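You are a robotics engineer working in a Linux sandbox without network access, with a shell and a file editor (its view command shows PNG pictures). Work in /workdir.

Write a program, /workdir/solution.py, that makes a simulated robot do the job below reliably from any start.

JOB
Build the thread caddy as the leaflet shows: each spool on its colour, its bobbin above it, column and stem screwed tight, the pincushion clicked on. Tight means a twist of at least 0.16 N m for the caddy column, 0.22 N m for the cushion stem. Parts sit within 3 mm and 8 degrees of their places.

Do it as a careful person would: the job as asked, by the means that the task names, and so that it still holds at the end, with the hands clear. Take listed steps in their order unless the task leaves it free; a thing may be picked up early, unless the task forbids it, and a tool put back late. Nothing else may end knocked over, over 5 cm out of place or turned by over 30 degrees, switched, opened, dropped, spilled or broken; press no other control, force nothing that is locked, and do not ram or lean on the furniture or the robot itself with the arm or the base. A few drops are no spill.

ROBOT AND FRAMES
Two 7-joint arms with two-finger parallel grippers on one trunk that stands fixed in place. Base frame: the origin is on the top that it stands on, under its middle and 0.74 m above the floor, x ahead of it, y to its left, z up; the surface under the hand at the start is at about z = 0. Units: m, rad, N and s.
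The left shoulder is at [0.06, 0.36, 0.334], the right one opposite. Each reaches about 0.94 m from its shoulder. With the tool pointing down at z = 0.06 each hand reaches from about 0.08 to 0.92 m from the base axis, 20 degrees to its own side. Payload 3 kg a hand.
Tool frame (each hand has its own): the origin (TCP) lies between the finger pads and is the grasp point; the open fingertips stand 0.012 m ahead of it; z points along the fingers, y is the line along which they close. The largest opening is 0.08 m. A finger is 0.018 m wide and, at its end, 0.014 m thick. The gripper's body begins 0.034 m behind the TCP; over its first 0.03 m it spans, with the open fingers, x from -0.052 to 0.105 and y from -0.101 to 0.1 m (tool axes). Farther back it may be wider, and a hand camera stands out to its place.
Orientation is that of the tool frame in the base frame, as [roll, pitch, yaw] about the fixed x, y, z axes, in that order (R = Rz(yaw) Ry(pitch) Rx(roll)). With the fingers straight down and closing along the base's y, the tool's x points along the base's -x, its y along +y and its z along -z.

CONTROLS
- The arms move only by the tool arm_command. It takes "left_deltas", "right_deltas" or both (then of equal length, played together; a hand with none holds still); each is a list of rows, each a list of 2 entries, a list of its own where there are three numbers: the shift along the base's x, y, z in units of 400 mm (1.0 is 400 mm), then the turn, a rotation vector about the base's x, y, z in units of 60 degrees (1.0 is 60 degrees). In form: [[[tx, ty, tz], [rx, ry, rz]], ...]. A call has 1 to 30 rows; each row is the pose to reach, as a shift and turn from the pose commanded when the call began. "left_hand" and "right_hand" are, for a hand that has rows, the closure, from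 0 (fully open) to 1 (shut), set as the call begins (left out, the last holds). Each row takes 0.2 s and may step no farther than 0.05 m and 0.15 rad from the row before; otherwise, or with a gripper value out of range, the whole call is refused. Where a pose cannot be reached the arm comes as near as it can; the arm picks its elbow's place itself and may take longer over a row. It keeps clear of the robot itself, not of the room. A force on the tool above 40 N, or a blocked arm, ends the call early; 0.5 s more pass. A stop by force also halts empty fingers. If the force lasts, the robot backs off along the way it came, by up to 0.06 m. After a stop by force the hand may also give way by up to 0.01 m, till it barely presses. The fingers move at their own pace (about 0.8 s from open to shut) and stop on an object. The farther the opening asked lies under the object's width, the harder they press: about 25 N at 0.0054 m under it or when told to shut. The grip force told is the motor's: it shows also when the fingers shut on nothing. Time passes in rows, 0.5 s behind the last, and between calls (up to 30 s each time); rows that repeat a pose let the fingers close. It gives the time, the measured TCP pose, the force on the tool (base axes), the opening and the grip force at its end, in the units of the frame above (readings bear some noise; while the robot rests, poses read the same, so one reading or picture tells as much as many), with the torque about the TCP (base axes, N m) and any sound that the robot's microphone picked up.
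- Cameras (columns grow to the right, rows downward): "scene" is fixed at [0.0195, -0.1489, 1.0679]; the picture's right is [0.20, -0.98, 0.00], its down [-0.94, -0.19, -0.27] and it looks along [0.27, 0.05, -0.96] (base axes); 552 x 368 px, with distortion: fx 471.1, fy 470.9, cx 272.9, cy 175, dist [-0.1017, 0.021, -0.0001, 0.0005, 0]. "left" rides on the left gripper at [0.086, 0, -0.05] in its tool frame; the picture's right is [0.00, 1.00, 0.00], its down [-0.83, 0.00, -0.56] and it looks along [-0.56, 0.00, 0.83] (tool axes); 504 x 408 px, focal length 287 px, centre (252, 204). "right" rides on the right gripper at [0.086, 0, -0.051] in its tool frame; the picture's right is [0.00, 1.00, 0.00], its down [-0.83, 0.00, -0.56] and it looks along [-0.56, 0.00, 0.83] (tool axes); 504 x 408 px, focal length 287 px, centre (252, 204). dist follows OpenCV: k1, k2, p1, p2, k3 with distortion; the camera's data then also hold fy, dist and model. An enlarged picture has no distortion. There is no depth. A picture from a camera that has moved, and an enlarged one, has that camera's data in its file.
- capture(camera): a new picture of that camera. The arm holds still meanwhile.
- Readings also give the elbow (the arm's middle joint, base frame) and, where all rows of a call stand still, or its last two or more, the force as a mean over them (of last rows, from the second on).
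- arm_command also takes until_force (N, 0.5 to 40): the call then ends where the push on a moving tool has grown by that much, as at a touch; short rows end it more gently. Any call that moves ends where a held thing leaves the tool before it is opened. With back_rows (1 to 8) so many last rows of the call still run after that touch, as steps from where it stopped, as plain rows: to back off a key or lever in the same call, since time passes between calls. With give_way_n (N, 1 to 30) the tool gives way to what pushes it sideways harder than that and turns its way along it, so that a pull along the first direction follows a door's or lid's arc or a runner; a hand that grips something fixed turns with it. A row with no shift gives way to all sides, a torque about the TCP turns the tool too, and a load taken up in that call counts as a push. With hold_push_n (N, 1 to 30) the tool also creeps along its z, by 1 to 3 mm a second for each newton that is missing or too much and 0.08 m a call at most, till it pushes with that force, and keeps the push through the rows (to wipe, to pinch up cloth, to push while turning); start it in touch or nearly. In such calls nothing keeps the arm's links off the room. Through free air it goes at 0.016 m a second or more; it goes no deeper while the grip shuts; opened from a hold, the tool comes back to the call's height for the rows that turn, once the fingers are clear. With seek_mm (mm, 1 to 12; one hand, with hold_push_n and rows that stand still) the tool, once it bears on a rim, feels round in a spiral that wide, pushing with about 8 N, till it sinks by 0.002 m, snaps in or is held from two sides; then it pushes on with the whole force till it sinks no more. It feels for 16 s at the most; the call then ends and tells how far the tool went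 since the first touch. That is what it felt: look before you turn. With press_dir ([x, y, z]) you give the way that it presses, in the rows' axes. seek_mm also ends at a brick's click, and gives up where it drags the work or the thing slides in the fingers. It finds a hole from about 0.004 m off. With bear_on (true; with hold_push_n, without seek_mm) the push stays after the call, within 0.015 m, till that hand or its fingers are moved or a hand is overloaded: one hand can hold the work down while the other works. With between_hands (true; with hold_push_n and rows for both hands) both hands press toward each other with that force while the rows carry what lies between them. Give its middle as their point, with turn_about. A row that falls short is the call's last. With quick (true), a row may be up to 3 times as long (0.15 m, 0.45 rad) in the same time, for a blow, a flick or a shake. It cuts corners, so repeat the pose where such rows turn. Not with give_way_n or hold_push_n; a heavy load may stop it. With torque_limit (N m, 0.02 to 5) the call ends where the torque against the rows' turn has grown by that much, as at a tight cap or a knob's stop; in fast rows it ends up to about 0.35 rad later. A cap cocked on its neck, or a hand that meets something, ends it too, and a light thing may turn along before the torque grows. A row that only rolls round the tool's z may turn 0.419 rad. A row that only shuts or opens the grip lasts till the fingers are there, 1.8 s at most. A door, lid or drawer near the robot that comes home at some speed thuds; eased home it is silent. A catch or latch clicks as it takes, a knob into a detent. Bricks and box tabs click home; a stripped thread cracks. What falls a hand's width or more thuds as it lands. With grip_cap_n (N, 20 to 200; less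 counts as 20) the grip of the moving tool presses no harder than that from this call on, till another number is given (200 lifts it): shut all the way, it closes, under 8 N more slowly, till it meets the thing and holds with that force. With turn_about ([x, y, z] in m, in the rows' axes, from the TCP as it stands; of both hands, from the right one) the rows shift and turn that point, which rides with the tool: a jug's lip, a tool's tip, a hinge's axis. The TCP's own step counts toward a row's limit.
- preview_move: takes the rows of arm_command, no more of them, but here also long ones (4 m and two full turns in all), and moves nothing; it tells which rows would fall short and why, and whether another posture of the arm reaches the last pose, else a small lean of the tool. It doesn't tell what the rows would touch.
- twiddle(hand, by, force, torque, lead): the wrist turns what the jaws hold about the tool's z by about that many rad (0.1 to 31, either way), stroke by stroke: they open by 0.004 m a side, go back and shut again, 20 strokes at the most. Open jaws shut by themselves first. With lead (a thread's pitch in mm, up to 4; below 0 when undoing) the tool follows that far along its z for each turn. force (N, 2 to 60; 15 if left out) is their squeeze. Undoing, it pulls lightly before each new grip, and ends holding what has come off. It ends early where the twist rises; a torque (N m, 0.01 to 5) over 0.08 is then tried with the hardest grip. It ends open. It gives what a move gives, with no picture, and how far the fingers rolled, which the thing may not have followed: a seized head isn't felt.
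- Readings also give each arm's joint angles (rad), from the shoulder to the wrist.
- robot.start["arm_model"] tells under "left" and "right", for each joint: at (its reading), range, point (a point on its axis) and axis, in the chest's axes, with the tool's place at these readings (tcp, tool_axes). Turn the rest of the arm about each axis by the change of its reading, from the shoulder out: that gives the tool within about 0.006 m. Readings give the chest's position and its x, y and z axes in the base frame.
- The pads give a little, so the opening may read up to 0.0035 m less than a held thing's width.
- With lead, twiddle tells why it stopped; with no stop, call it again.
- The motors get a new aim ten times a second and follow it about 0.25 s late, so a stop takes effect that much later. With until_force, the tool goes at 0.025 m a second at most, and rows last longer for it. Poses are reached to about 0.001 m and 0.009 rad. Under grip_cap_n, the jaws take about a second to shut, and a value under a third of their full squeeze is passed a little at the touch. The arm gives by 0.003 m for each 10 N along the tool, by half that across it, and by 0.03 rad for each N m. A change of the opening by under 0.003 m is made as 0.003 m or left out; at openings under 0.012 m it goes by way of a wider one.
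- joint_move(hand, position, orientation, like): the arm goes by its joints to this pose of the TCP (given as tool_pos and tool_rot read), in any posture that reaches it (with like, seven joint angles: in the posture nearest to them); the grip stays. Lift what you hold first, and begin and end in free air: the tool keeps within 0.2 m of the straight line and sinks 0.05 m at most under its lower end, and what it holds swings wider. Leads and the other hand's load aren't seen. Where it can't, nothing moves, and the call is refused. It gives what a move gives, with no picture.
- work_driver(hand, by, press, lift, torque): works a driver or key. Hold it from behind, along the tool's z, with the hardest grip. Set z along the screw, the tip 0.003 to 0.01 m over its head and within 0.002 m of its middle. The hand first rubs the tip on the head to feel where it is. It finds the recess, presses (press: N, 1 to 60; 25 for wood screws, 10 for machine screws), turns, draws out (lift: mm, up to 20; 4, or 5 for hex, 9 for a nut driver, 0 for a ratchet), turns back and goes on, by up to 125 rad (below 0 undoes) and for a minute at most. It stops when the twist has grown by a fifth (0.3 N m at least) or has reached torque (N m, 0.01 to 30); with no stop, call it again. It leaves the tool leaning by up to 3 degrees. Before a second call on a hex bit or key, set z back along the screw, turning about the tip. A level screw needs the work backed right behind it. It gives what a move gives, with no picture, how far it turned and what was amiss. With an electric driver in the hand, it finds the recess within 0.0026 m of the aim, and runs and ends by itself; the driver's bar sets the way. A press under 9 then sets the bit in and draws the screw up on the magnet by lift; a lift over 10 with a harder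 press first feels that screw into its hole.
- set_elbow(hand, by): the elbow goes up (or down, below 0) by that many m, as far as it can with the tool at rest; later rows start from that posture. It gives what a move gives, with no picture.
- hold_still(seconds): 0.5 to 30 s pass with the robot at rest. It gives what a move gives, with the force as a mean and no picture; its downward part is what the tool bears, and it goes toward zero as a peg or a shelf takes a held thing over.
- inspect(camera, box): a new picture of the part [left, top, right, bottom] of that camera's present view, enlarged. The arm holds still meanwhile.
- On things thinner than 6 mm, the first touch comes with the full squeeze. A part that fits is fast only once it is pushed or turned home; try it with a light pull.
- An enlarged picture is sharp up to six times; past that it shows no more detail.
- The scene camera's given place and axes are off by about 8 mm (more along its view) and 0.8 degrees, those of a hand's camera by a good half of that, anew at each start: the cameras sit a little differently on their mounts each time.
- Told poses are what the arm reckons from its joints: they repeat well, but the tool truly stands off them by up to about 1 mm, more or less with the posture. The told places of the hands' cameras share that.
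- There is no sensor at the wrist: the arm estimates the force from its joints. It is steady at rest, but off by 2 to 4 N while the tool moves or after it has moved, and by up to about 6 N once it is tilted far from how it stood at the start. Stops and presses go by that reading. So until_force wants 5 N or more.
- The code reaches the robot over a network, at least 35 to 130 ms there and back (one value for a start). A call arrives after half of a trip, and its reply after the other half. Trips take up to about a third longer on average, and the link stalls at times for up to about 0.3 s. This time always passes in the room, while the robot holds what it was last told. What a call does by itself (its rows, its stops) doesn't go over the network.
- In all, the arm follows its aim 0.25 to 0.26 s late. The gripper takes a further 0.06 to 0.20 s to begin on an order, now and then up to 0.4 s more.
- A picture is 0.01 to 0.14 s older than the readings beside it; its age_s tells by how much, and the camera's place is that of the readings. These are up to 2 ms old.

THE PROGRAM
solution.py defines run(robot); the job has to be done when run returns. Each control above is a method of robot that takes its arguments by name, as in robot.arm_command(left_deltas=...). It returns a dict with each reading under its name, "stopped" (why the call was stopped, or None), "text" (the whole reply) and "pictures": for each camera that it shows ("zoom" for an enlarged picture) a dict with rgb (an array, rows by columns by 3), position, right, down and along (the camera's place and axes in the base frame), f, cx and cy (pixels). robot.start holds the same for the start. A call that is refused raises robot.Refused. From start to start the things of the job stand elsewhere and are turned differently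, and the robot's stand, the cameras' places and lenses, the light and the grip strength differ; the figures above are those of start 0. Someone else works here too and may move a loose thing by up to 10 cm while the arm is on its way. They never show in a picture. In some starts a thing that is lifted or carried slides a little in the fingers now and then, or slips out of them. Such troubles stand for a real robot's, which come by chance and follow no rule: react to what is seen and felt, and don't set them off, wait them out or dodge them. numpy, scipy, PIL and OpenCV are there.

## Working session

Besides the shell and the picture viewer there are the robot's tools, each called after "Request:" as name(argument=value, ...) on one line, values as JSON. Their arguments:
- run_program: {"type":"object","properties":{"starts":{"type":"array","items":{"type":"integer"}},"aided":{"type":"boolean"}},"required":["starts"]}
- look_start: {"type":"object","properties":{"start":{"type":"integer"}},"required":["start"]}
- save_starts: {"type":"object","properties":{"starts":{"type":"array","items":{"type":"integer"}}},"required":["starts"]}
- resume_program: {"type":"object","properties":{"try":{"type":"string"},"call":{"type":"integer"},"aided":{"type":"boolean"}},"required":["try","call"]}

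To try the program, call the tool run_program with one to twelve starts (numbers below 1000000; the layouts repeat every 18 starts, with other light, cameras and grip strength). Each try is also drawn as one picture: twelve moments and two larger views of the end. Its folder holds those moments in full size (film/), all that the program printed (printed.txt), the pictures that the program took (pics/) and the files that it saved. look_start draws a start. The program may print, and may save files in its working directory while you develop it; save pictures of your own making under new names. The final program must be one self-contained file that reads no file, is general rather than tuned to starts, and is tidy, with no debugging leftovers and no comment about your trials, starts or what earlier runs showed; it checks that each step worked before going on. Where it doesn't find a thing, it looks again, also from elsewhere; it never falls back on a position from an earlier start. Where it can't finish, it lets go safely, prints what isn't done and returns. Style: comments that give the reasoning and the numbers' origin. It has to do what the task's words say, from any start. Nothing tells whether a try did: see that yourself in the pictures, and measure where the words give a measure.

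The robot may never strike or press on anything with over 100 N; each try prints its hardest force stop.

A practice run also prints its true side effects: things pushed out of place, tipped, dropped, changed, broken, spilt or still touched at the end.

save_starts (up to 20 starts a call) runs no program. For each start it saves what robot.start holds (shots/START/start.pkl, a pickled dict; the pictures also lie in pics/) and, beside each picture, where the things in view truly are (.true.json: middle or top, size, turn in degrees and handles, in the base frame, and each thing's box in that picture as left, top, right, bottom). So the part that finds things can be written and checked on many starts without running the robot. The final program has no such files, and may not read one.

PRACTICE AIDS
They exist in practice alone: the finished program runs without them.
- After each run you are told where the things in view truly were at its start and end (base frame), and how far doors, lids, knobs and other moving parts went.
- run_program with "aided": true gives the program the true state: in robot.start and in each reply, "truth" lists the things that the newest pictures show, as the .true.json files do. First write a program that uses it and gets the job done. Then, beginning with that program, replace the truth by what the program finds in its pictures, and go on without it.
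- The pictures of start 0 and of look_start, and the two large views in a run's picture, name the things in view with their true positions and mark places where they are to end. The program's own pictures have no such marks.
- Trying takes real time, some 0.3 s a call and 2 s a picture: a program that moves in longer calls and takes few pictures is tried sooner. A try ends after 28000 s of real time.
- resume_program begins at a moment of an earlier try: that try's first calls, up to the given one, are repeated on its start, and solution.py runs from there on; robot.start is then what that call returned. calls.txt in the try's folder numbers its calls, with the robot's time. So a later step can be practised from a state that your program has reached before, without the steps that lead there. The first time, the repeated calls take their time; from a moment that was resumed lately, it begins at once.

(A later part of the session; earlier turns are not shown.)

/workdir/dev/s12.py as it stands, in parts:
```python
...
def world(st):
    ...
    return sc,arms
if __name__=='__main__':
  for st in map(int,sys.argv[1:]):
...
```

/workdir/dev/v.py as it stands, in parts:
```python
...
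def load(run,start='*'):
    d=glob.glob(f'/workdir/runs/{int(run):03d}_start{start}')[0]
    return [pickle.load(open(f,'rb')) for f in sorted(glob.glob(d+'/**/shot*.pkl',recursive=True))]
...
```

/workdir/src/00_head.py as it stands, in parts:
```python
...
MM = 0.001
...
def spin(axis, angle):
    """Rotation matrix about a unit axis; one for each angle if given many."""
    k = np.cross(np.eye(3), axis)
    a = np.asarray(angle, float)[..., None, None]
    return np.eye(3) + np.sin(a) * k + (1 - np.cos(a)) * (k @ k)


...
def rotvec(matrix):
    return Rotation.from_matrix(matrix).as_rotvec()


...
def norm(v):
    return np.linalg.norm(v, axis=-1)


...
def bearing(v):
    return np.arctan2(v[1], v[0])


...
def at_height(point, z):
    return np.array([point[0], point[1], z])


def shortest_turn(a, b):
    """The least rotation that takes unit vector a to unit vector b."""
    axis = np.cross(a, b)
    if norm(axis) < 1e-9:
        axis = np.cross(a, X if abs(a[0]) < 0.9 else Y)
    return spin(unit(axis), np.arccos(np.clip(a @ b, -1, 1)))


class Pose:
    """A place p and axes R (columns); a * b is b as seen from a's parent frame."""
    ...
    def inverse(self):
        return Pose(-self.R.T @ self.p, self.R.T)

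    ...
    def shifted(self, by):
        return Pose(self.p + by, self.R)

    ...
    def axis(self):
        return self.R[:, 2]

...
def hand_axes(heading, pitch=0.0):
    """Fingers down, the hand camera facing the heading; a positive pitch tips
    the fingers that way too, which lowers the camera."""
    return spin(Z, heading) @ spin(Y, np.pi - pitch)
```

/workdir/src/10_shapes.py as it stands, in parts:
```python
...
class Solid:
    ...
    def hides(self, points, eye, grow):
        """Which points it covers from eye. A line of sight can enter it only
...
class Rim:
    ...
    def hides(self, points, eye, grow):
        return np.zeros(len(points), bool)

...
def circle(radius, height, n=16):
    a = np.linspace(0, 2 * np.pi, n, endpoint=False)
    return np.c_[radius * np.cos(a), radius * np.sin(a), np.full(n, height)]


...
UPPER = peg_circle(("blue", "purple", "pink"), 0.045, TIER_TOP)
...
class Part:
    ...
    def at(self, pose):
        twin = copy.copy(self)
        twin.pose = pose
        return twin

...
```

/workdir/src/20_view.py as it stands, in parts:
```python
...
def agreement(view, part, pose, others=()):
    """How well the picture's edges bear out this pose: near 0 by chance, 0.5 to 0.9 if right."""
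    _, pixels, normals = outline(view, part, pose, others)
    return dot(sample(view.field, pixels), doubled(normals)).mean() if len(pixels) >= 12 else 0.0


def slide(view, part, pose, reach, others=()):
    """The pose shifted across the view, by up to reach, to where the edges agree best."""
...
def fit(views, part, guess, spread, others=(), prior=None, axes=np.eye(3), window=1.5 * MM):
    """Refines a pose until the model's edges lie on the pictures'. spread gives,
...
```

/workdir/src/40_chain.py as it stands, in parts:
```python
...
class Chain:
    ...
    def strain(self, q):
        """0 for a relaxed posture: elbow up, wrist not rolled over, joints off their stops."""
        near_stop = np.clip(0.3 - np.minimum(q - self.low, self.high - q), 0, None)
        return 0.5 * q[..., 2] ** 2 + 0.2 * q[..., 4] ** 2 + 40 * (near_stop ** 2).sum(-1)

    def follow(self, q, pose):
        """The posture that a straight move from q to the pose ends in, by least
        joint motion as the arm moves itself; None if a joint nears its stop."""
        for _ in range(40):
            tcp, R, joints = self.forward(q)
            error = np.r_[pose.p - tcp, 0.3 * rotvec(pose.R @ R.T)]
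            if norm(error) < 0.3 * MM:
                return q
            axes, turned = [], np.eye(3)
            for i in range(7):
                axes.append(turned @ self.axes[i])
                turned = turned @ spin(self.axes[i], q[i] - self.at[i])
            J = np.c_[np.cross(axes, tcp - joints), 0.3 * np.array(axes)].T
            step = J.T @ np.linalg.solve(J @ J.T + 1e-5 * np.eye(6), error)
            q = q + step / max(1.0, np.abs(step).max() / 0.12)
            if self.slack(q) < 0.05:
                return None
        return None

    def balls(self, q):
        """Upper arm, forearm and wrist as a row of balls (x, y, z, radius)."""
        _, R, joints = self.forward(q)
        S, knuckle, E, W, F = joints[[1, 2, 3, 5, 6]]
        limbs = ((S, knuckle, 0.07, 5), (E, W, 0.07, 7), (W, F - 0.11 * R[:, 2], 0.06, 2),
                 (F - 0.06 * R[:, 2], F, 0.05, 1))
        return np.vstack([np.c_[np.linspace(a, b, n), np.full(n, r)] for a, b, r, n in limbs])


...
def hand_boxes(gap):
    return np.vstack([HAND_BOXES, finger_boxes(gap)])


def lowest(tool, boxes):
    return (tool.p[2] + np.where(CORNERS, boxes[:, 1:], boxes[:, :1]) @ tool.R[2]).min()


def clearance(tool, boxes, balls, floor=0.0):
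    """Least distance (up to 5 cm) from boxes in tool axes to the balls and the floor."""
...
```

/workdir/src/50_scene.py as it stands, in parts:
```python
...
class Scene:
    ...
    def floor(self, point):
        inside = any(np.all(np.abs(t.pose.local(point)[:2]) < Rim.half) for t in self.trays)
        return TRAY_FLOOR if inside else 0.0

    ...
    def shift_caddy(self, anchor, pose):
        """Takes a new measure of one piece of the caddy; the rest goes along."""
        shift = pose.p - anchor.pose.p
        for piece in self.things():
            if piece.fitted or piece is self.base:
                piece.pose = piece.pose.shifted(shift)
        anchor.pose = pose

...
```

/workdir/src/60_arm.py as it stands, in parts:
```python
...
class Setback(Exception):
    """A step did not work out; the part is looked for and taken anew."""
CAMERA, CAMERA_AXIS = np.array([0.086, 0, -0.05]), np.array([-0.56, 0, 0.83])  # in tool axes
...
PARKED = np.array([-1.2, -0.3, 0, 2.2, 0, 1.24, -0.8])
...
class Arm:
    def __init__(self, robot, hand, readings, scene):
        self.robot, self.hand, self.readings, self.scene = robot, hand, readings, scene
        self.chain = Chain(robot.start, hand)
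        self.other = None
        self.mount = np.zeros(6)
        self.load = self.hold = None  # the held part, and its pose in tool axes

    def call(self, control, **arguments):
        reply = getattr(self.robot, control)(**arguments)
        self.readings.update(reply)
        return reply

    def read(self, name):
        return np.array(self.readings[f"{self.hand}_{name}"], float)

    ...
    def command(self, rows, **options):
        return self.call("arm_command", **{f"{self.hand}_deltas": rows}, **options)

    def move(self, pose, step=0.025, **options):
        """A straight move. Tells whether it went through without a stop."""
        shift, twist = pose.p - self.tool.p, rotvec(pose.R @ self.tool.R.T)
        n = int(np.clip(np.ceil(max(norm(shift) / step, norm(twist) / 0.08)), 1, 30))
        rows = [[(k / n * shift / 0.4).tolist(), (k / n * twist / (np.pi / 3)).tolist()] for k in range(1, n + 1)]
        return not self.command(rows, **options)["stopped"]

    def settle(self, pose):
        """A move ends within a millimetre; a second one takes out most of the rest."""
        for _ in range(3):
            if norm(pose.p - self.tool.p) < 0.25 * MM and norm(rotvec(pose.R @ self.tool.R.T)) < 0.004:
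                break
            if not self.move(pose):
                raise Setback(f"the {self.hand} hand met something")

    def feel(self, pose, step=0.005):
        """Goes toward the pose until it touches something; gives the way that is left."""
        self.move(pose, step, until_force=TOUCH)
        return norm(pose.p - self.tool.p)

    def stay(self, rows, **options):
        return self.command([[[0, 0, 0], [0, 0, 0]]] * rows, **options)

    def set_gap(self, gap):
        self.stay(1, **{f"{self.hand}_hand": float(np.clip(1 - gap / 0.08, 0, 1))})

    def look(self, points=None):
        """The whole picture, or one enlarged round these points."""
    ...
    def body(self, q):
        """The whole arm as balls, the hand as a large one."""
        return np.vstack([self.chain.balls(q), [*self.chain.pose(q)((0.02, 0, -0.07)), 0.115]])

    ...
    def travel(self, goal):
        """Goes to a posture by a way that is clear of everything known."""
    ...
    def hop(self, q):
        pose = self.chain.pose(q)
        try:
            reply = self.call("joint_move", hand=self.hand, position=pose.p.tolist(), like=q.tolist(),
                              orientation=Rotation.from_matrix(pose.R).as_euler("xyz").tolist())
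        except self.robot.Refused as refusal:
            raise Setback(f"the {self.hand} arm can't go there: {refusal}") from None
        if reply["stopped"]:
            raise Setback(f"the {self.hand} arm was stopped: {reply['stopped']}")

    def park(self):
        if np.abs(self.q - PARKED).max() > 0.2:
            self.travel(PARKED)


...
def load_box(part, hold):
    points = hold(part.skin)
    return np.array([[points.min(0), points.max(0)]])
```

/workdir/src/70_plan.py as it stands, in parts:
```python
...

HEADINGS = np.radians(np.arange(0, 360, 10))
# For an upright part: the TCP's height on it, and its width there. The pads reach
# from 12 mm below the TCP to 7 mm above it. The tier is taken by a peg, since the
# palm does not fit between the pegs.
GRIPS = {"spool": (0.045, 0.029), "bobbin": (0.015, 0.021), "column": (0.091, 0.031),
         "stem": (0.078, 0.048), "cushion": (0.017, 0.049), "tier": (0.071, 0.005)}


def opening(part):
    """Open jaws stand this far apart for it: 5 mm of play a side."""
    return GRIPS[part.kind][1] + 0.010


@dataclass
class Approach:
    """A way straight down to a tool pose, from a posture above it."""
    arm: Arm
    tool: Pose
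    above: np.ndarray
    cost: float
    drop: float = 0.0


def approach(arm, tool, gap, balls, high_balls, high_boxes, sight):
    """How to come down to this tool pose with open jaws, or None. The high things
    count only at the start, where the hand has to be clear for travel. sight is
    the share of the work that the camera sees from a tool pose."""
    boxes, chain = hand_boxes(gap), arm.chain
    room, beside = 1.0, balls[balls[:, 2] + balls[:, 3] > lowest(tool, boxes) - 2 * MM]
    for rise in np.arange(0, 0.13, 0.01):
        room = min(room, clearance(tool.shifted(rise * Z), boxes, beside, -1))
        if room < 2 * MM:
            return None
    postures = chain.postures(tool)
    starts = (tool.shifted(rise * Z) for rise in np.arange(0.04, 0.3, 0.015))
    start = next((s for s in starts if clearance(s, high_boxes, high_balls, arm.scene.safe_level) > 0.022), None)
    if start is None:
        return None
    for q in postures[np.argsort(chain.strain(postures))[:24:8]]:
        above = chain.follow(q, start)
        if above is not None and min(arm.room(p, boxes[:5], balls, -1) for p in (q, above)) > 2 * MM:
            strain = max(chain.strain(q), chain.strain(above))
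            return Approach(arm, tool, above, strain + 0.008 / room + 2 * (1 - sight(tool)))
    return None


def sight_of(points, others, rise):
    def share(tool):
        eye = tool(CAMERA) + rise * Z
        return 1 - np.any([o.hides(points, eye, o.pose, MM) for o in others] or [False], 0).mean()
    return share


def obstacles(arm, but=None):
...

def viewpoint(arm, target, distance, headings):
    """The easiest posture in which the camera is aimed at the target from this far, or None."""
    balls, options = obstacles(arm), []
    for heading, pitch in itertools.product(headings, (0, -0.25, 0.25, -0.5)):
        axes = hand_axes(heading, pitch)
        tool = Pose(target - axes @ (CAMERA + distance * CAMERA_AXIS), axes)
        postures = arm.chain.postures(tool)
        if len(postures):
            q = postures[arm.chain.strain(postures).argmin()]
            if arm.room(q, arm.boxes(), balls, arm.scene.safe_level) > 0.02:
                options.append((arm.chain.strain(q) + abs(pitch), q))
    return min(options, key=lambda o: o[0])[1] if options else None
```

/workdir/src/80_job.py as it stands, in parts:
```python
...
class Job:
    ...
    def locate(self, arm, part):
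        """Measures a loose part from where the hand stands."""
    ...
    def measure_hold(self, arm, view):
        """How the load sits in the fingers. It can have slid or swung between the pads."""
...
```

```bash
cd /workdir; python3 - <<'E'
s=open('/workdir/src/40_chain.py').read()
a=s.index('    def follow(self'); b=s.index('    def balls(self')
s=s[:a]+'''    def follow(self, q, pose):
        """The posture for the pose that is nearest to q; None if the arm would have to swing round."""
        postures = self.postures(pose)
        apart = norm(postures - q)
        return postures[apart.argmin()] if len(postures) and apart.min() < 1.2 else None

'''+s[b:]
open('/workdir/src/40_chain.py','w').write(s)

s=open('/workdir/src/60_arm.py').read()
s=s.replace('''        self.load = self.hold = None  # the held part, and its pose in tool axes
''','''        self.load = self.hold = None  # the held part, and its pose in tool axes
        self.aim = self.tool  # the pose last commanded, from which rows count
''')
a=s.index('    def move(self'); b=s.index('    def feel(self')
s=s[:a]+'''    def move(self, pose, step=0.025, **options):
        """A straight move. Tells whether it went through without a stop."""
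        shift, twist = pose.p - self.aim.p, rotvec(pose.R @ self.aim.R.T)
        n = int(np.clip(np.ceil(max(norm(shift) / step, norm(twist) / 0.08)), 1, 30))
        rows = [[(k / n * shift / 0.4).tolist(), (k / n * twist / (np.pi / 3)).tolist()] for k in range(1, n + 1)]
        stopped = self.command(rows, **options)["stopped"]
        self.aim = self.tool if stopped or norm(pose.p - self.tool.p) > 3 * MM else pose
        return not stopped

    def settle(self, pose):
        """A move ends within a millimetre; the joints' friction decides where. Another try may do better."""
        for _ in range(4):
            if not self.move(pose):
                raise Setback(f"the {self.hand} hand met something")
            if norm((pose.p - self.tool.p)[:2]) < 0.5 * MM:
                break
            self.aim = Pose(0.5 * (self.aim.p + self.tool.p), self.aim.R)

'''+s[b:]
s=s.replace('''        if reply["stopped"]:
            raise Setback(f"the {self.hand} arm was stopped''','''        self.aim = self.tool if reply["stopped"] else pose
        if reply["stopped"]:
            raise Setback(f"the {self.hand} arm was stopped''')
open('/workdir/src/60_arm.py','w').write(s)

s=open('/workdir/src/70_plan.py').read()
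a=s.index('@dataclass'); b=s.index('def viewpoint')
s=s[:a]+'''@dataclass
class Approach:
    """A way straight down to a tool pose, from a posture above it."""
    arm: Arm
    tool: Pose
    above: np.ndarray
    cost: float
    drop: float = 0.0


def obstacles(arm, but=None):
    return np.vstack([arm.scene.balls(but), arm.other.body(PARKED)])


def best_approach(arm, part, tools, travel_boxes, watched, watch_from, limit):
    """The cheapest of these tool poses to come down to with open jaws, or None.
    Costs are for little room, for a strained arm, and for watched points that
    are hidden from the camera when it is watch_from higher."""
    scene, chain, boxes = arm.scene, arm.chain, hand_boxes(opening(part))
    everything, balls = obstacles(arm), obstacles(arm, part)
    near = balls[norm((balls[:, :3] - tools[0].p)[:, :2]) < 0.35]
    others, rated = scene.near(watched[0], part), []
    for tool in tools:
        beside, room = near[near[:, 2] + near[:, 3] > lowest(tool, boxes) - 2 * MM], 1.0
        for rise in np.arange(0, 0.13, 0.012):
            room = min(room, clearance(tool.shifted(rise * Z), boxes, beside, -1))
            if room < 2 * MM:
                break
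        else:
            eye = tool(CAMERA) + watch_from * Z
            hidden = np.any([o.hides(watched, eye, o.pose, MM) for o in others] or [False], 0)
            rated.append((0.008 / room + 2 * hidden.mean(), tool))
    best = None
    for cost, tool in sorted(rated, key=lambda r: r[0]):
        if cost >= limit:
            break
        postures = chain.postures(tool)
        postures = postures[cost + chain.strain(postures) < limit]
        starts = (tool.shifted(rise * Z) for rise in np.arange(watch_from, 0.3, 0.015) if len(postures))
        start = next((s for s in starts if clearance(s, travel_boxes, everything, scene.safe_level) > 0.022), None)
        for q in postures[np.argsort(chain.strain(postures))[:24:8]] if start else ():
            above = chain.follow(q, start)
            if above is not None and min(arm.room(p, boxes[:5], balls, -1) for p in (q, above)) > 2 * MM:
                total = cost + max(chain.strain(q), chain.strain(above))
                if total < limit:
                    best, limit = Approach(arm, tool, above, total), total
                break
    return best


def grips(part, pitch):
    """Sets of tool poses that close square to the part's axis, each with a cost.
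    Within a set the part sits alike in the fingers."""
    def around(point):
        return [Pose(part.pose(point), hand_axes(heading, pitch)) for heading in HEADINGS]

    height = GRIPS[part.kind][0]
    if part.kind == "tier":
        return [(0, [tool]) for at in UPPER.values() for tool in around(at_height(at, height))[::3]]
    if part.kind == "bobbin":
        # The fingertips' lowest corner stays 3 mm up; higher if the palm has to clear the spools.
        tip = 0.012 * np.cos(pitch) + 0.009 * abs(np.sin(pitch))
        return [(cost, around((tip + up) * Z)) for cost, up in ((0, 3 * MM), (0.8, 5.5 * MM), (2, 7.5 * MM))]
    return [(0, around(height * Z))]


def way_to_take(arm, part, tools, limit=WORST):
    watched = part.pose(circle(part.radius, part.face, 8))
    return best_approach(arm, part, tools, hand_boxes(opening(part)), watched, 0.05, limit)


def way_to_put(arm, part, hold, spot=None, limit=WORST):
    """The best approach that brings the part, held like this, home or else upright to a spot."""
    home, pin = (part.home, part.pin) if spot is None else (spot, 0.02)
    if spot is None and part.kind in SCREWS and not in_line(hold):
        return None
    boxes = np.vstack([hand_boxes(opening(part)), load_box(part, hold)])
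    turns = [0] if part.kind == "tier" and spot is None else HEADINGS
    # Where the palm would meet the stem's cap, a spool is let go short of its seat and slides the rest.
    best = None
    for drop in (0, 0.009, 0.018) if part.kind == "spool" and spot is None else (0,):
        tools = [home * Pose(drop * Z, spin(Z, a)) * hold.inverse() for a in turns]
        if lowest(tools[0], boxes[:-1]) > home.p[2] + 1.5 * MM:
            way = best_approach(arm, part, tools, boxes, home(circle(4 * MM, pin, 6)), pin + LOOK_RISE - drop,
                                limit - 100 * drop)
            if way:
                best = Approach(arm, way.tool, way.above, way.cost + 100 * drop, drop)
                limit = best.cost
    return best


def in_line(hold):
    """Whether the wrist's roll would turn the held part about its own axis."""
    return hold.axis[2] < -np.cos(0.03) and norm(hold.p[:2]) < 2 * MM


def best_transfer(arms, part, spot=None, limit=2 * WORST):
    """The cheapest pair of approaches by which one arm takes the part and puts it, or None."""
    best = None
    for pitch, arm in itertools.product(PITCHES, arms):
        for cost, tools in grips(part, pitch):
            cost += 2.5 * pitch ** 2 + (0.5 if pitch else 0)
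            take = cost + 0.3 < limit and way_to_take(arm, part, tools, min(WORST, limit - cost))
            put = take and way_to_put(arm, part, take.tool.inverse() * part.pose, spot,
                                      min(WORST, limit - cost - take.cost))
            if put:
                best, limit = (take, put), cost + take.cost + put.cost
    return best


def free_spots(scene, arms, part):
    """Places to set a part down, in a tray or ahead of the base; those that both arms reach well first."""
    grid = [np.array([x, y, 0]) for x in np.arange(-0.09, 0.1, 0.045) for y in np.arange(-0.09, 0.1, 0.045)]
    points = [p for tray in scene.trays for p in tray.pose(grid)] + list(scene.base.pose(grid + 0.2 * X))
    balls = scene.balls(part)
    points = [p for p in points if (norm((balls[:, :3] - p)[:, :2]) - balls[:, 3]).min() > part.radius + 0.03]
    points.sort(key=lambda p: max(abs(norm((p - arm.chain.shoulder)[:2]) - 0.52) for arm in arms))
    return [Pose(at_height(p, scene.floor(p))) for p in points]


'''+s[b:]
s=s.replace('''HEADINGS = np.radians(np.arange(0, 360, 10))
''','''HEADINGS = np.radians(np.arange(0, 360, 10))
PITCHES = (0, -0.25, 0.25, -0.5, 0.5, -0.8, 0.8)
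WORST = 6.0  # the cost above which an approach is not worth its risk
LOOK_RISE = 0.025  # from this far over its pin a held spool no longer hides the pin's tip
# N m to tighten with: a quarter more than the task asks, for the wrist's estimate is rough.
SCREWS = {"column": 0.20, "stem": 0.28}
''')
open('/workdir/src/70_plan.py','w').write(s)

s=open('/workdir/src/80_job.py').read().rstrip()+'''

    def measure_anchor(self, view, part, arm):
        """Measures the piece of the caddy that the part goes on."""
        anchor = part.anchor
        others = self.scene.near(anchor.pose.p, anchor)
        if arm.load:
            others.append(arm.load.at(arm.tool * arm.hold))
        pose = slide(view, anchor, anchor.pose, 0.006, others)
        turning = 0.02 if anchor.kind in ("base", "tier") else 0
        pose = fit([view], anchor, pose, [3 * MM, 3 * MM, 0.7 * MM, 0, 0, turning], others, anchor.pose)
        score = agreement(view, anchor, pose, others)
        if score < 0.4:
            raise Setback(f"the {anchor.name} is not where it was")
        self.scene.shift_caddy(anchor, pose)
        return score

    # ---- handling

    def take(self, way, part):
        arm, planned = way.arm, part.pose
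        grip = planned.inverse() * way.tool
        arm.other.park()
        arm.set_gap(opening(part))
        arm.travel(way.above)
        self.locate(arm, part)
        # A second look from just above it is sharper, and shows whether it is still there.
        near = (part.pose(part.skin)[:, 2].max() + 0.025 - way.tool.p[2]) * Z
        arm.move((part.pose * grip).shifted(near))
        self.locate(arm, part)
        tool = part.pose * grip
        arm.settle(tool.shifted(near - 0.008 * Z))
        if arm.feel(tool) > 2.5 * MM:
            raise Setback("the fingers met something beside it")
        arm.set_gap(0)
        arm.load, arm.hold, part.pose = part, arm.tool.inverse() * part.pose, None
        self.check_grip(arm)
        arm.move(Pose(at_height(tool.p, arm.chain.pose(way.above).p[2]), tool.R))
        self.check_grip(arm)

    def check_grip(self, arm):
        if arm.gap < 0.5 * GRIPS[arm.load.kind][1]:
            arm.load = None
            raise Setback("it is not in the fingers")

    def look_at_load(self, arm, more=np.zeros((0, 3))):
        self.check_grip(arm)
        view = arm.look(np.vstack([(arm.tool * arm.hold)(arm.load.skin), more]))
        self.measure_hold(arm, view)
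        return view

    def aligned(self, arm, home, keep_turn):
        """The tool pose that has the load stand at home."""
        now = arm.tool * arm.hold
        return Pose(home.p, home.R if keep_turn else shortest_turn(now.axis, Z) @ now.R) * arm.hold.inverse()

    def set_down(self, way, part, spot):
        arm = way.arm
        arm.travel(way.above)
        self.look_at_load(arm)
        tool = self.aligned(arm, spot, False)
        arm.move(tool.shifted(0.012 * Z))
        arm.feel(tool.shifted(-0.5 * MM * Z), 2 * MM)
        self.let_go(way, Pose(spot.p, (arm.tool * arm.hold).R))

    def let_go(self, way, pose):
        arm, part = way.arm, way.arm.load
        arm.set_gap(opening(part))
        arm.load, part.pose = None, Pose(pose.p, shortest_turn(pose.axis, Z) @ pose.R)
        arm.move(Pose(at_height(arm.aim.p, arm.chain.pose(way.above).p[2]), arm.aim.R))

    def put_on(self, way, part):
        arm, keyed = way.arm, part.kind == "tier"
        arm.travel(way.above)
        self.look_at_load(arm)
        arm.move(self.aligned(arm, part.home, keyed).shifted((part.pin + LOOK_RISE) * Z))
        pin = part.home(np.vstack([circle(0.03, h) for h in (part.pin - 0.035, part.pin)]))
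        self.measure_anchor(self.look_at_load(arm, pin), part, arm)
        tool = self.aligned(arm, part.home, keyed)
        arm.settle(tool.shifted((part.pin + 0.003) * Z))
        short = arm.feel(tool.shifted(max(part.pin - 0.006, 0) * Z), 1.5 * MM)
        short = arm.feel(tool.shifted(way.drop * Z))
        if part.kind in SCREWS:
            self.screw(arm, part)
        elif part.kind == "cushion":
            self.click(arm, part)
        self.let_go(way, Pose(part.home.p, (arm.tool * arm.hold).R if keyed else part.home.R))
        self.check_seat(arm, part)

    def screw(self, arm, part):
        arm.stay(3, hold_push_n=6)
        for _ in range(5):
            reply = arm.call("twiddle", hand=arm.hand, by=20, force=20, torque=SCREWS[part.kind], lead=1.25)
            arm.aim = arm.tool
            if "rose to the torque" in (reply["stopped"] or ""):
                return
        raise Setback("it does not get tight")

    def click(self, arm, part):
        for push in (10, 18, 26, 30):
            arm.stay(8, hold_push_n=push)
        arm.aim = arm.tool

    def check_seat(self, arm, part):
        view = arm.look(part.pose(part.middle + 1.4 * (part.skin - part.middle)))
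        others = self.scene.near(part.pose.p, part)
        pose = slide(view, part, part.pose, 0.004, others)
        pose = fit([view], part, pose, [0.6 * MM, 0.6 * MM, 5 * MM, 0, 0, 0.1], others, part.pose)
        part.fitted = True
        if part.kind == "tier":
            part.pose = Pose(part.pose.p, pose.R)
        return agreement(view, part, pose, others), pose.p - part.home.p

    def fit_part(self, part):
        transfer = best_transfer(self.arms, part)
        if transfer is None:
            for spot in free_spots(self.scene, self.arms, part)[:6]:
                if best_transfer(self.arms, part.at(spot)) and (transfer := best_transfer(self.arms, part, spot)):
                    self.take(transfer[0], part)
                    self.set_down(transfer[1], part, spot)
                    return self.fit_part(part)
            raise Setback("no grip reaches it")
        self.take(transfer[0], part)
        self.put_on(transfer[1], part)


'''
open('/workdir/src/80_job.py','w').write(s)
E
cd dev; python3 - <<'E'
s=open('s12.py').read()
a=s.index("if __name__")
s=s[:a]+'''def desc(w): 
    return f"{w.arm.hand[0]} {w.cost:.2f} hd {np.degrees(bearing(-w.tool.R[:,0])):4.0f} p {np.arcsin(-w.tool.R[2,0]):.2f} q3 {w.above[2]:.1f} q5 {w.above[4]:.1f} d{w.drop*1000:.0f}"
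if __name__=='__main__':
  for st in map(int,sys.argv[1:]):
    sc,arms=world(st); sc.surveyed=True; print('START',st,sc.base.pose.p,len(sc.trays),len(sc.balls()))
    for part in sc.parts:
        t=time.time(); line=f'{part.name:14}'
        if part.pose is not None:
            line+=f'{part.pose.p[:2]}'
            T=best_transfer(arms,part)
            if T is None:
                for k,spot in enumerate(free_spots(sc,arms,part)[:6]):
                    was=part.pose; part.pose=spot; T=best_transfer(arms,part); part.pose=was
                    T0=T and best_transfer(arms,part,spot)
                    if T0: line+=f' RELAY{k} {spot.p[:2]} {desc(T0[0])} > {desc(T0[1])} ||'; break
                else: T=None
            line+=f' {desc(T[0])} > {desc(T[1])}' if T else ' FAIL'
        else: line+=' MISSING'
        print(line,f'{time.time()-t:.1f}s',flush=True); part.pose=part.home; part.fitted=True
'''
open('s12.py','w').write(s)
E
export OMP_NUM_THREADS=1 OPENBLAS_NUM_THREADS=1; (python3 s12.py 0 > ../tmp/o1 2>&1 & python3 s12.py 7 >../tmp/o2 2>&1; wait); cat ../tmp/o1 ../tmp/o2
```

```text
START 0 [ 0.26 -0.13 -0.  ] 2 16277
column        [0.37 0.19] l 0.72 hd  -10 p 0.00 q3 -0.0 q5 -0.0 d0 > l 0.16 hd  175 p 0.00 q3 -0.0 q5 0.0 d0 0.9s
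teal spool    [ 0.34 -0.3 ] l 0.61 hd  160 p 0.00 q3 0.0 q5 -0.0 d0 > l 0.85 hd  145 p 0.00 q3 0.3 q5 -0.0 d0 2.2s
green spool   [0.3  0.03] l 0.45 hd  130 p 0.00 q3 0.3 q5 0.0 d0 > l 0.73 hd   15 p 0.00 q3 0.1 q5 -0.0 d0 3.8s
yellow spool  [0.3  0.19] l 0.51 hd  180 p 0.50 q3 0.1 q5 0.3 d0 > l 0.60 hd  125 p 0.50 q3 0.0 q5 0.1 d0 5.2s
orange spool  [0.37 0.03] l 0.25 hd  -30 p 0.00 q3 0.1 q5 -0.0 d0 > l 0.82 hd -135 p 0.00 q3 0.0 q5 -0.0 d0 2.9s
red spool     [ 0.28 -0.3 ] l 0.27 hd -130 p 0.25 q3 0.1 q5 0.3 d0 > l 0.83 hd    7 p 0.25 q3 -0.3 q5 -0.4 d0 5.1s
teal bobbin   [0.2  0.19] r 0.70 hd  130 p -0.25 q3 -0.1 q5 -0.2 d0 > r 0.67 hd   76 p -0.25 q3 0.1 q5 -0.1 d0 6.2s
green bobbin  [ 0.24 -0.37] l 0.34 hd  180 p 0.00 q3 0.0 q5 -0.0 d0 > l 0.61 hd   13 p 0.00 q3 -0.0 q5 0.0 d0 0.7s
yellow bobbin [ 0.1  -0.47] r 4.07 hd  -70 p -0.80 q3 -1.9 q5 0.6 d0 > r 0.64 hd    5 p -0.80 q3 0.1 q5 0.3 d0 4.5s
orange bobbin [ 0.28 -0.36] l 0.36 hd  -40 p 0.00 q3 0.0 q5 -0.0 d0 > l 0.59 hd -137 p 0.00 q3 0.0 q5 -0.0 d0 1.1s
red bobbin    [0.18 0.1 ] r 1.79 hd -160 p -0.25 q3 -0.6 q5 -0.4 d0 > r 2.49 hd -135 p -0.25 q3 -0.7 q5 2.3 d0 6.0s
tier          [ 0.38 -0.42] l 0.23 hd  -60 p 0.25 q3 -0.0 q5 -0.0 d0 > l 0.17 hd  -60 p 0.25 q3 -0.1 q5 -0.1 d0 3.0s
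stem          [ 0.41 -0.29] l 0.16 hd  160 p 0.00 q3 -0.0 q5 0.0 d0 > l 0.16 hd  154 p 0.00 q3 0.0 q5 0.0 d0 0.8s
pink spool    [0.25 0.09] r 0.32 hd   40 p -0.25 q3 0.1 q5 0.1 d0 > r 0.80 hd   64 p -0.25 q3 -0.1 q5 -0.1 d0 4.5s
purple spool  [0.25 0.19] l 0.78 hd  -20 p -0.50 q3 -0.1 q5 0.2 d0 > l 0.66 hd  -57 p -0.50 q3 0.1 q5 0.1 d0 5.9s
blue spool    [0.3  0.11] l 0.23 hd  -10 p -0.25 q3 0.1 q5 0.3 d0 > l 0.83 hd -176 p -0.25 q3 0.0 q5 -0.3 d0 4.6s
pink bobbin   [0.19 0.14] r 0.41 hd   -0 p -0.25 q3 0.2 q5 0.3 d0 > r 0.63 hd   65 p -0.25 q3 -0.0 q5 -0.1 d0 5.2s
purple bobbin [0.2  0.03] l 1.60 hd   40 p -0.25 q3 0.3 q5 0.8 d0 > l 0.63 hd  -55 p -0.25 q3 0.0 q5 0.0 d0 10.9s
blue bobbin   [ 0.29 -0.41] l 0.22 hd  150 p -0.25 q3 -0.1 q5 -0.2 d0 > l 0.69 hd -176 p -0.25 q3 -0.3 q5 -0.3 d0 6.2s
cushion       [0.37 0.12] l 0.25 hd   -0 p 0.00 q3 0.0 q5 -0.0 d0 > l 0.34 hd  -28 p 0.00 q3 -0.0 q5 0.0 d0 0.6s
START 7 [0.24 0.25 0.  ] 2 16277
column        [0.36 0.59] RELAY0 [0.4  0.18] l 0.32 hd   -0 p 0.00 q3 -0.0 q5 -0.0 d0 > l 0.21 hd   50 p 0.00 q3 -0.0 q5 -0.0 d0 || r 0.18 hd   50 p 0.00 q3 -0.0 q5 0.0 d0 > r 0.16 hd  136 p 0.00 q3 -0.0 q5 0.0 d0 4.8s
teal spool    [0.33 0.09] r 0.66 hd  160 p 0.00 q3 0.0 q5 -0.0 d0 > r 0.83 hd  146 p 0.00 q3 0.0 q5 -0.0 d0 2.3s
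green spool   [0.28 0.43] r 0.38 hd  130 p 0.25 q3 0.1 q5 0.2 d0 > r 0.72 hd -174 p 0.25 q3 0.1 q5 0.2 d0 6.1s
yellow spool  [0.28 0.59] l 0.30 hd -150 p 0.50 q3 -0.0 q5 -0.1 d0 > l 0.81 hd  146 p 0.50 q3 0.0 q5 -0.0 d0 6.4s
orange spool  [0.35 0.43] r 0.48 hd   60 p 0.25 q3 0.0 q5 -0.1 d0 > r 0.76 hd   78 p 0.25 q3 0.1 q5 0.0 d0 8.5s
red spool     [0.27 0.08] r 0.20 hd  -40 p 0.00 q3 -0.2 q5 0.1 d0 > r 2.36 hd  146 p 0.00 q3 0.0 q5 -0.0 d9 6.3s
teal bobbin   [0.17 0.59] l 1.58 hd  120 p -0.80 q3 -0.2 q5 0.5 d0 > l 5.15 hd   48 p -0.80 q3 -1.7 q5 1.1 d0 16.4s
green bobbin  [0.2  0.08] r 3.67 hd   20 p -0.50 q3 0.2 q5 0.4 d0 > r 0.59 hd   56 p -0.50 q3 0.0 q5 0.1 d0 6.1s
yellow bobbin [ 0.08 -0.09] l 0.31 hd  100 p 0.50 q3 -0.0 q5 0.1 d0 > l 0.87 hd  147 p 0.50 q3 0.3 q5 0.0 d0 2.5s
orange bobbin [0.23 0.02] r 0.31 hd  -20 p 0.00 q3 -0.1 q5 0.0 d0 > r 0.59 hd -134 p 0.00 q3 -0.0 q5 0.0 d0 2.7s
red bobbin    [0.18 0.49] FAIL 40.4s
tier          [ 0.36 -0.03] r 0.17 hd  -30 p 0.00 q3 -0.1 q5 0.0 d0 > r 0.16 hd  -26 p 0.00 q3 0.0 q5 -0.0 d0 1.4s
stem          [0.39 0.09] r 0.16 hd  180 p 0.00 q3 -0.0 q5 0.0 d0 > r 0.16 hd  145 p 0.00 q3 0.0 q5 -0.0 d0 0.8s
pink spool    [0.22 0.47] l 1.51 hd -120 p 0.80 q3 -0.1 q5 0.2 d0 > l 3.01 hd -124 p 0.80 q3 1.0 q5 0.8 d0 7.2s
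purple spool  [0.23 0.56] l 0.78 hd   70 p -0.50 q3 0.1 q5 0.2 d0 > l 1.13 hd  -54 p -0.50 q3 -0.1 q5 -0.2 d0 5.0s
blue spool    [0.28 0.51] RELAY0 [0.36 0.01] l 0.47 hd   40 p -0.50 q3 0.0 q5 0.0 d0 > l 0.16 hd  -50 p -0.50 q3 0.0 q5 -0.0 d0 || r 0.16 hd  120 p 0.00 q3 0.0 q5 -0.0 d0 > r 4.47 hd  166 p 0.00 q3 -0.0 q5 0.0 d18 14.2s
pink bobbin   [0.18 0.53] l 0.72 hd   50 p -0.80 q3 -0.1 q5 -0.0 d0 > l 2.96 hd   56 p -0.80 q3 1.1 q5 0.9 d0 17.0s
purple bobbin [0.18 0.43] l 2.75 hd   40 p -0.80 q3 1.3 q5 -1.1 d0 > l 0.81 hd  -54 p -0.80 q3 0.0 q5 -0.1 d0 12.0s
blue bobbin   [ 0.27 -0.02] r 0.19 hd -140 p 0.00 q3 -0.0 q5 0.0 d0 > r 2.56 hd  156 p 0.00 q3 -0.0 q5 0.0 d0 7.5s
cushion       [0.36 0.52] l 1.52 hd  170 p -0.50 q3 -0.3 q5 2.0 d0 > l 1.29 hd  -33 p -0.50 q3 -0.1 q5 -0.0 d0 2.9s
```

```bash
cd /workdir; ls -la src dev; wc -l src/*.py
```

```text
dev:
total 136
drwxr-xr-x 2 agent agent 4096 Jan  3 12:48 .
drwxr-xr-x 9 agent agent 4096 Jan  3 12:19 ..
-rw-r--r-- 1 agent agent  372 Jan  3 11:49 e1.py
-rw-r--r-- 1 agent agent 1066 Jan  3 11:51 e2.py
-rw-r--r-- 1 agent agent  880 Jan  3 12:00 e3.py
-rw-r--r-- 1 agent agent 1574 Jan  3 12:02 e4.py
-rw-r--r-- 1 agent agent 1079 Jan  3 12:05 e5.py
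-rw-r--r-- 1 agent agent 1734 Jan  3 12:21 e6.py
-rw-r--r-- 1 agent agent 1896 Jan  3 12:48 e7.py
-rw-r--r-- 1 agent agent 3386 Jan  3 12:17 k0.py
-rw-r--r-- 1 agent agent 2072 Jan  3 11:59 meas.py
-rw-r--r-- 1 agent agent 2100 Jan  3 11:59 meas2.py
-rw-r--r-- 1 agent agent 1753 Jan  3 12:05 meas3.py
-rwxr-xr-x 1 agent agent   67 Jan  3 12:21 mk.sh
-rw-r--r-- 1 agent agent 1885 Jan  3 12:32 prof.py
-rw-r--r-- 1 agent agent  324 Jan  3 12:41 s1.py
-rw-r--r-- 1 agent agent  878 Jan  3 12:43 s10.py
-rw-r--r-- 1 agent agent  908 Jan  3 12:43 s10b.py
-rw-r--r-- 1 agent agent  715 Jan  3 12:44 s11.py
-rw-r--r-- 1 agent agent 2181 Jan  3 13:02 s12.py
-rw-r--r-- 1 agent agent  374 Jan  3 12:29 s2.py
-rw-r--r-- 1 agent agent  431 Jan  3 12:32 s3.py
-rw-r--r-- 1 agent agent 2038 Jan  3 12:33 s4.py
-rw-r--r-- 1 agent agent 1244 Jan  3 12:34 s5.py
-rw-r--r-- 1 agent agent 1678 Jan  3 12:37 s6.py
-rw-r--r-- 1 agent agent  702 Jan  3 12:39 s7.py
-rw-r--r-- 1 agent agent  700 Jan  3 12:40 s8.py
-rw-r--r-- 1 agent agent 1717 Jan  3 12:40 s9.py
-rw-r--r-- 1 agent agent  906 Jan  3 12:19 t.py
-rw-r--r-- 1 agent agent  820 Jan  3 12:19 t1.py
-rw-r--r-- 1 agent agent 2526 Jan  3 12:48 trace.py
-rw-r--r-- 1 agent agent 1141 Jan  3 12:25 v.py
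-rw-r--r-- 1 agent agent 4889 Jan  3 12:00 xlib.py

src:
total 84
drwxr-xr-x 2 agent agent 4096 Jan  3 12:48 .
drwxr-xr-x 9 agent agent 4096 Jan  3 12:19 ..
-rw-r--r-- 1 agent agent 3334 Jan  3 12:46 00_head.py
-rw-r--r-- 1 agent agent 9141 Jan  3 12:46 10_shapes.py
-rw-r--r-- 1 agent agent 8190 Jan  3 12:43 20_view.py
-rw-r--r-- 1 agent agent 6935 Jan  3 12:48 30_find.py
-rw-r--r-- 1 agent agent 5860 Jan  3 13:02 40_chain.py
-rw-r--r-- 1 agent agent 5912 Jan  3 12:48 50_scene.py
-rw-r--r-- 1 agent agent 7710 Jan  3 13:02 60_arm.py
-rw-r--r-- 1 agent agent 7633 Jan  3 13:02 70_plan.py
-rw-r--r-- 1 agent agent 8947 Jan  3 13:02 80_job.py
  126 src/00_head.py
  178 src/10_shapes.py
  167 src/20_view.py
  132 src/30_find.py
  122 src/40_chain.py
  105 src/50_scene.py
  167 src/60_arm.py
  154 src/70_plan.py
  200 src/80_job.py
 1351 total
```

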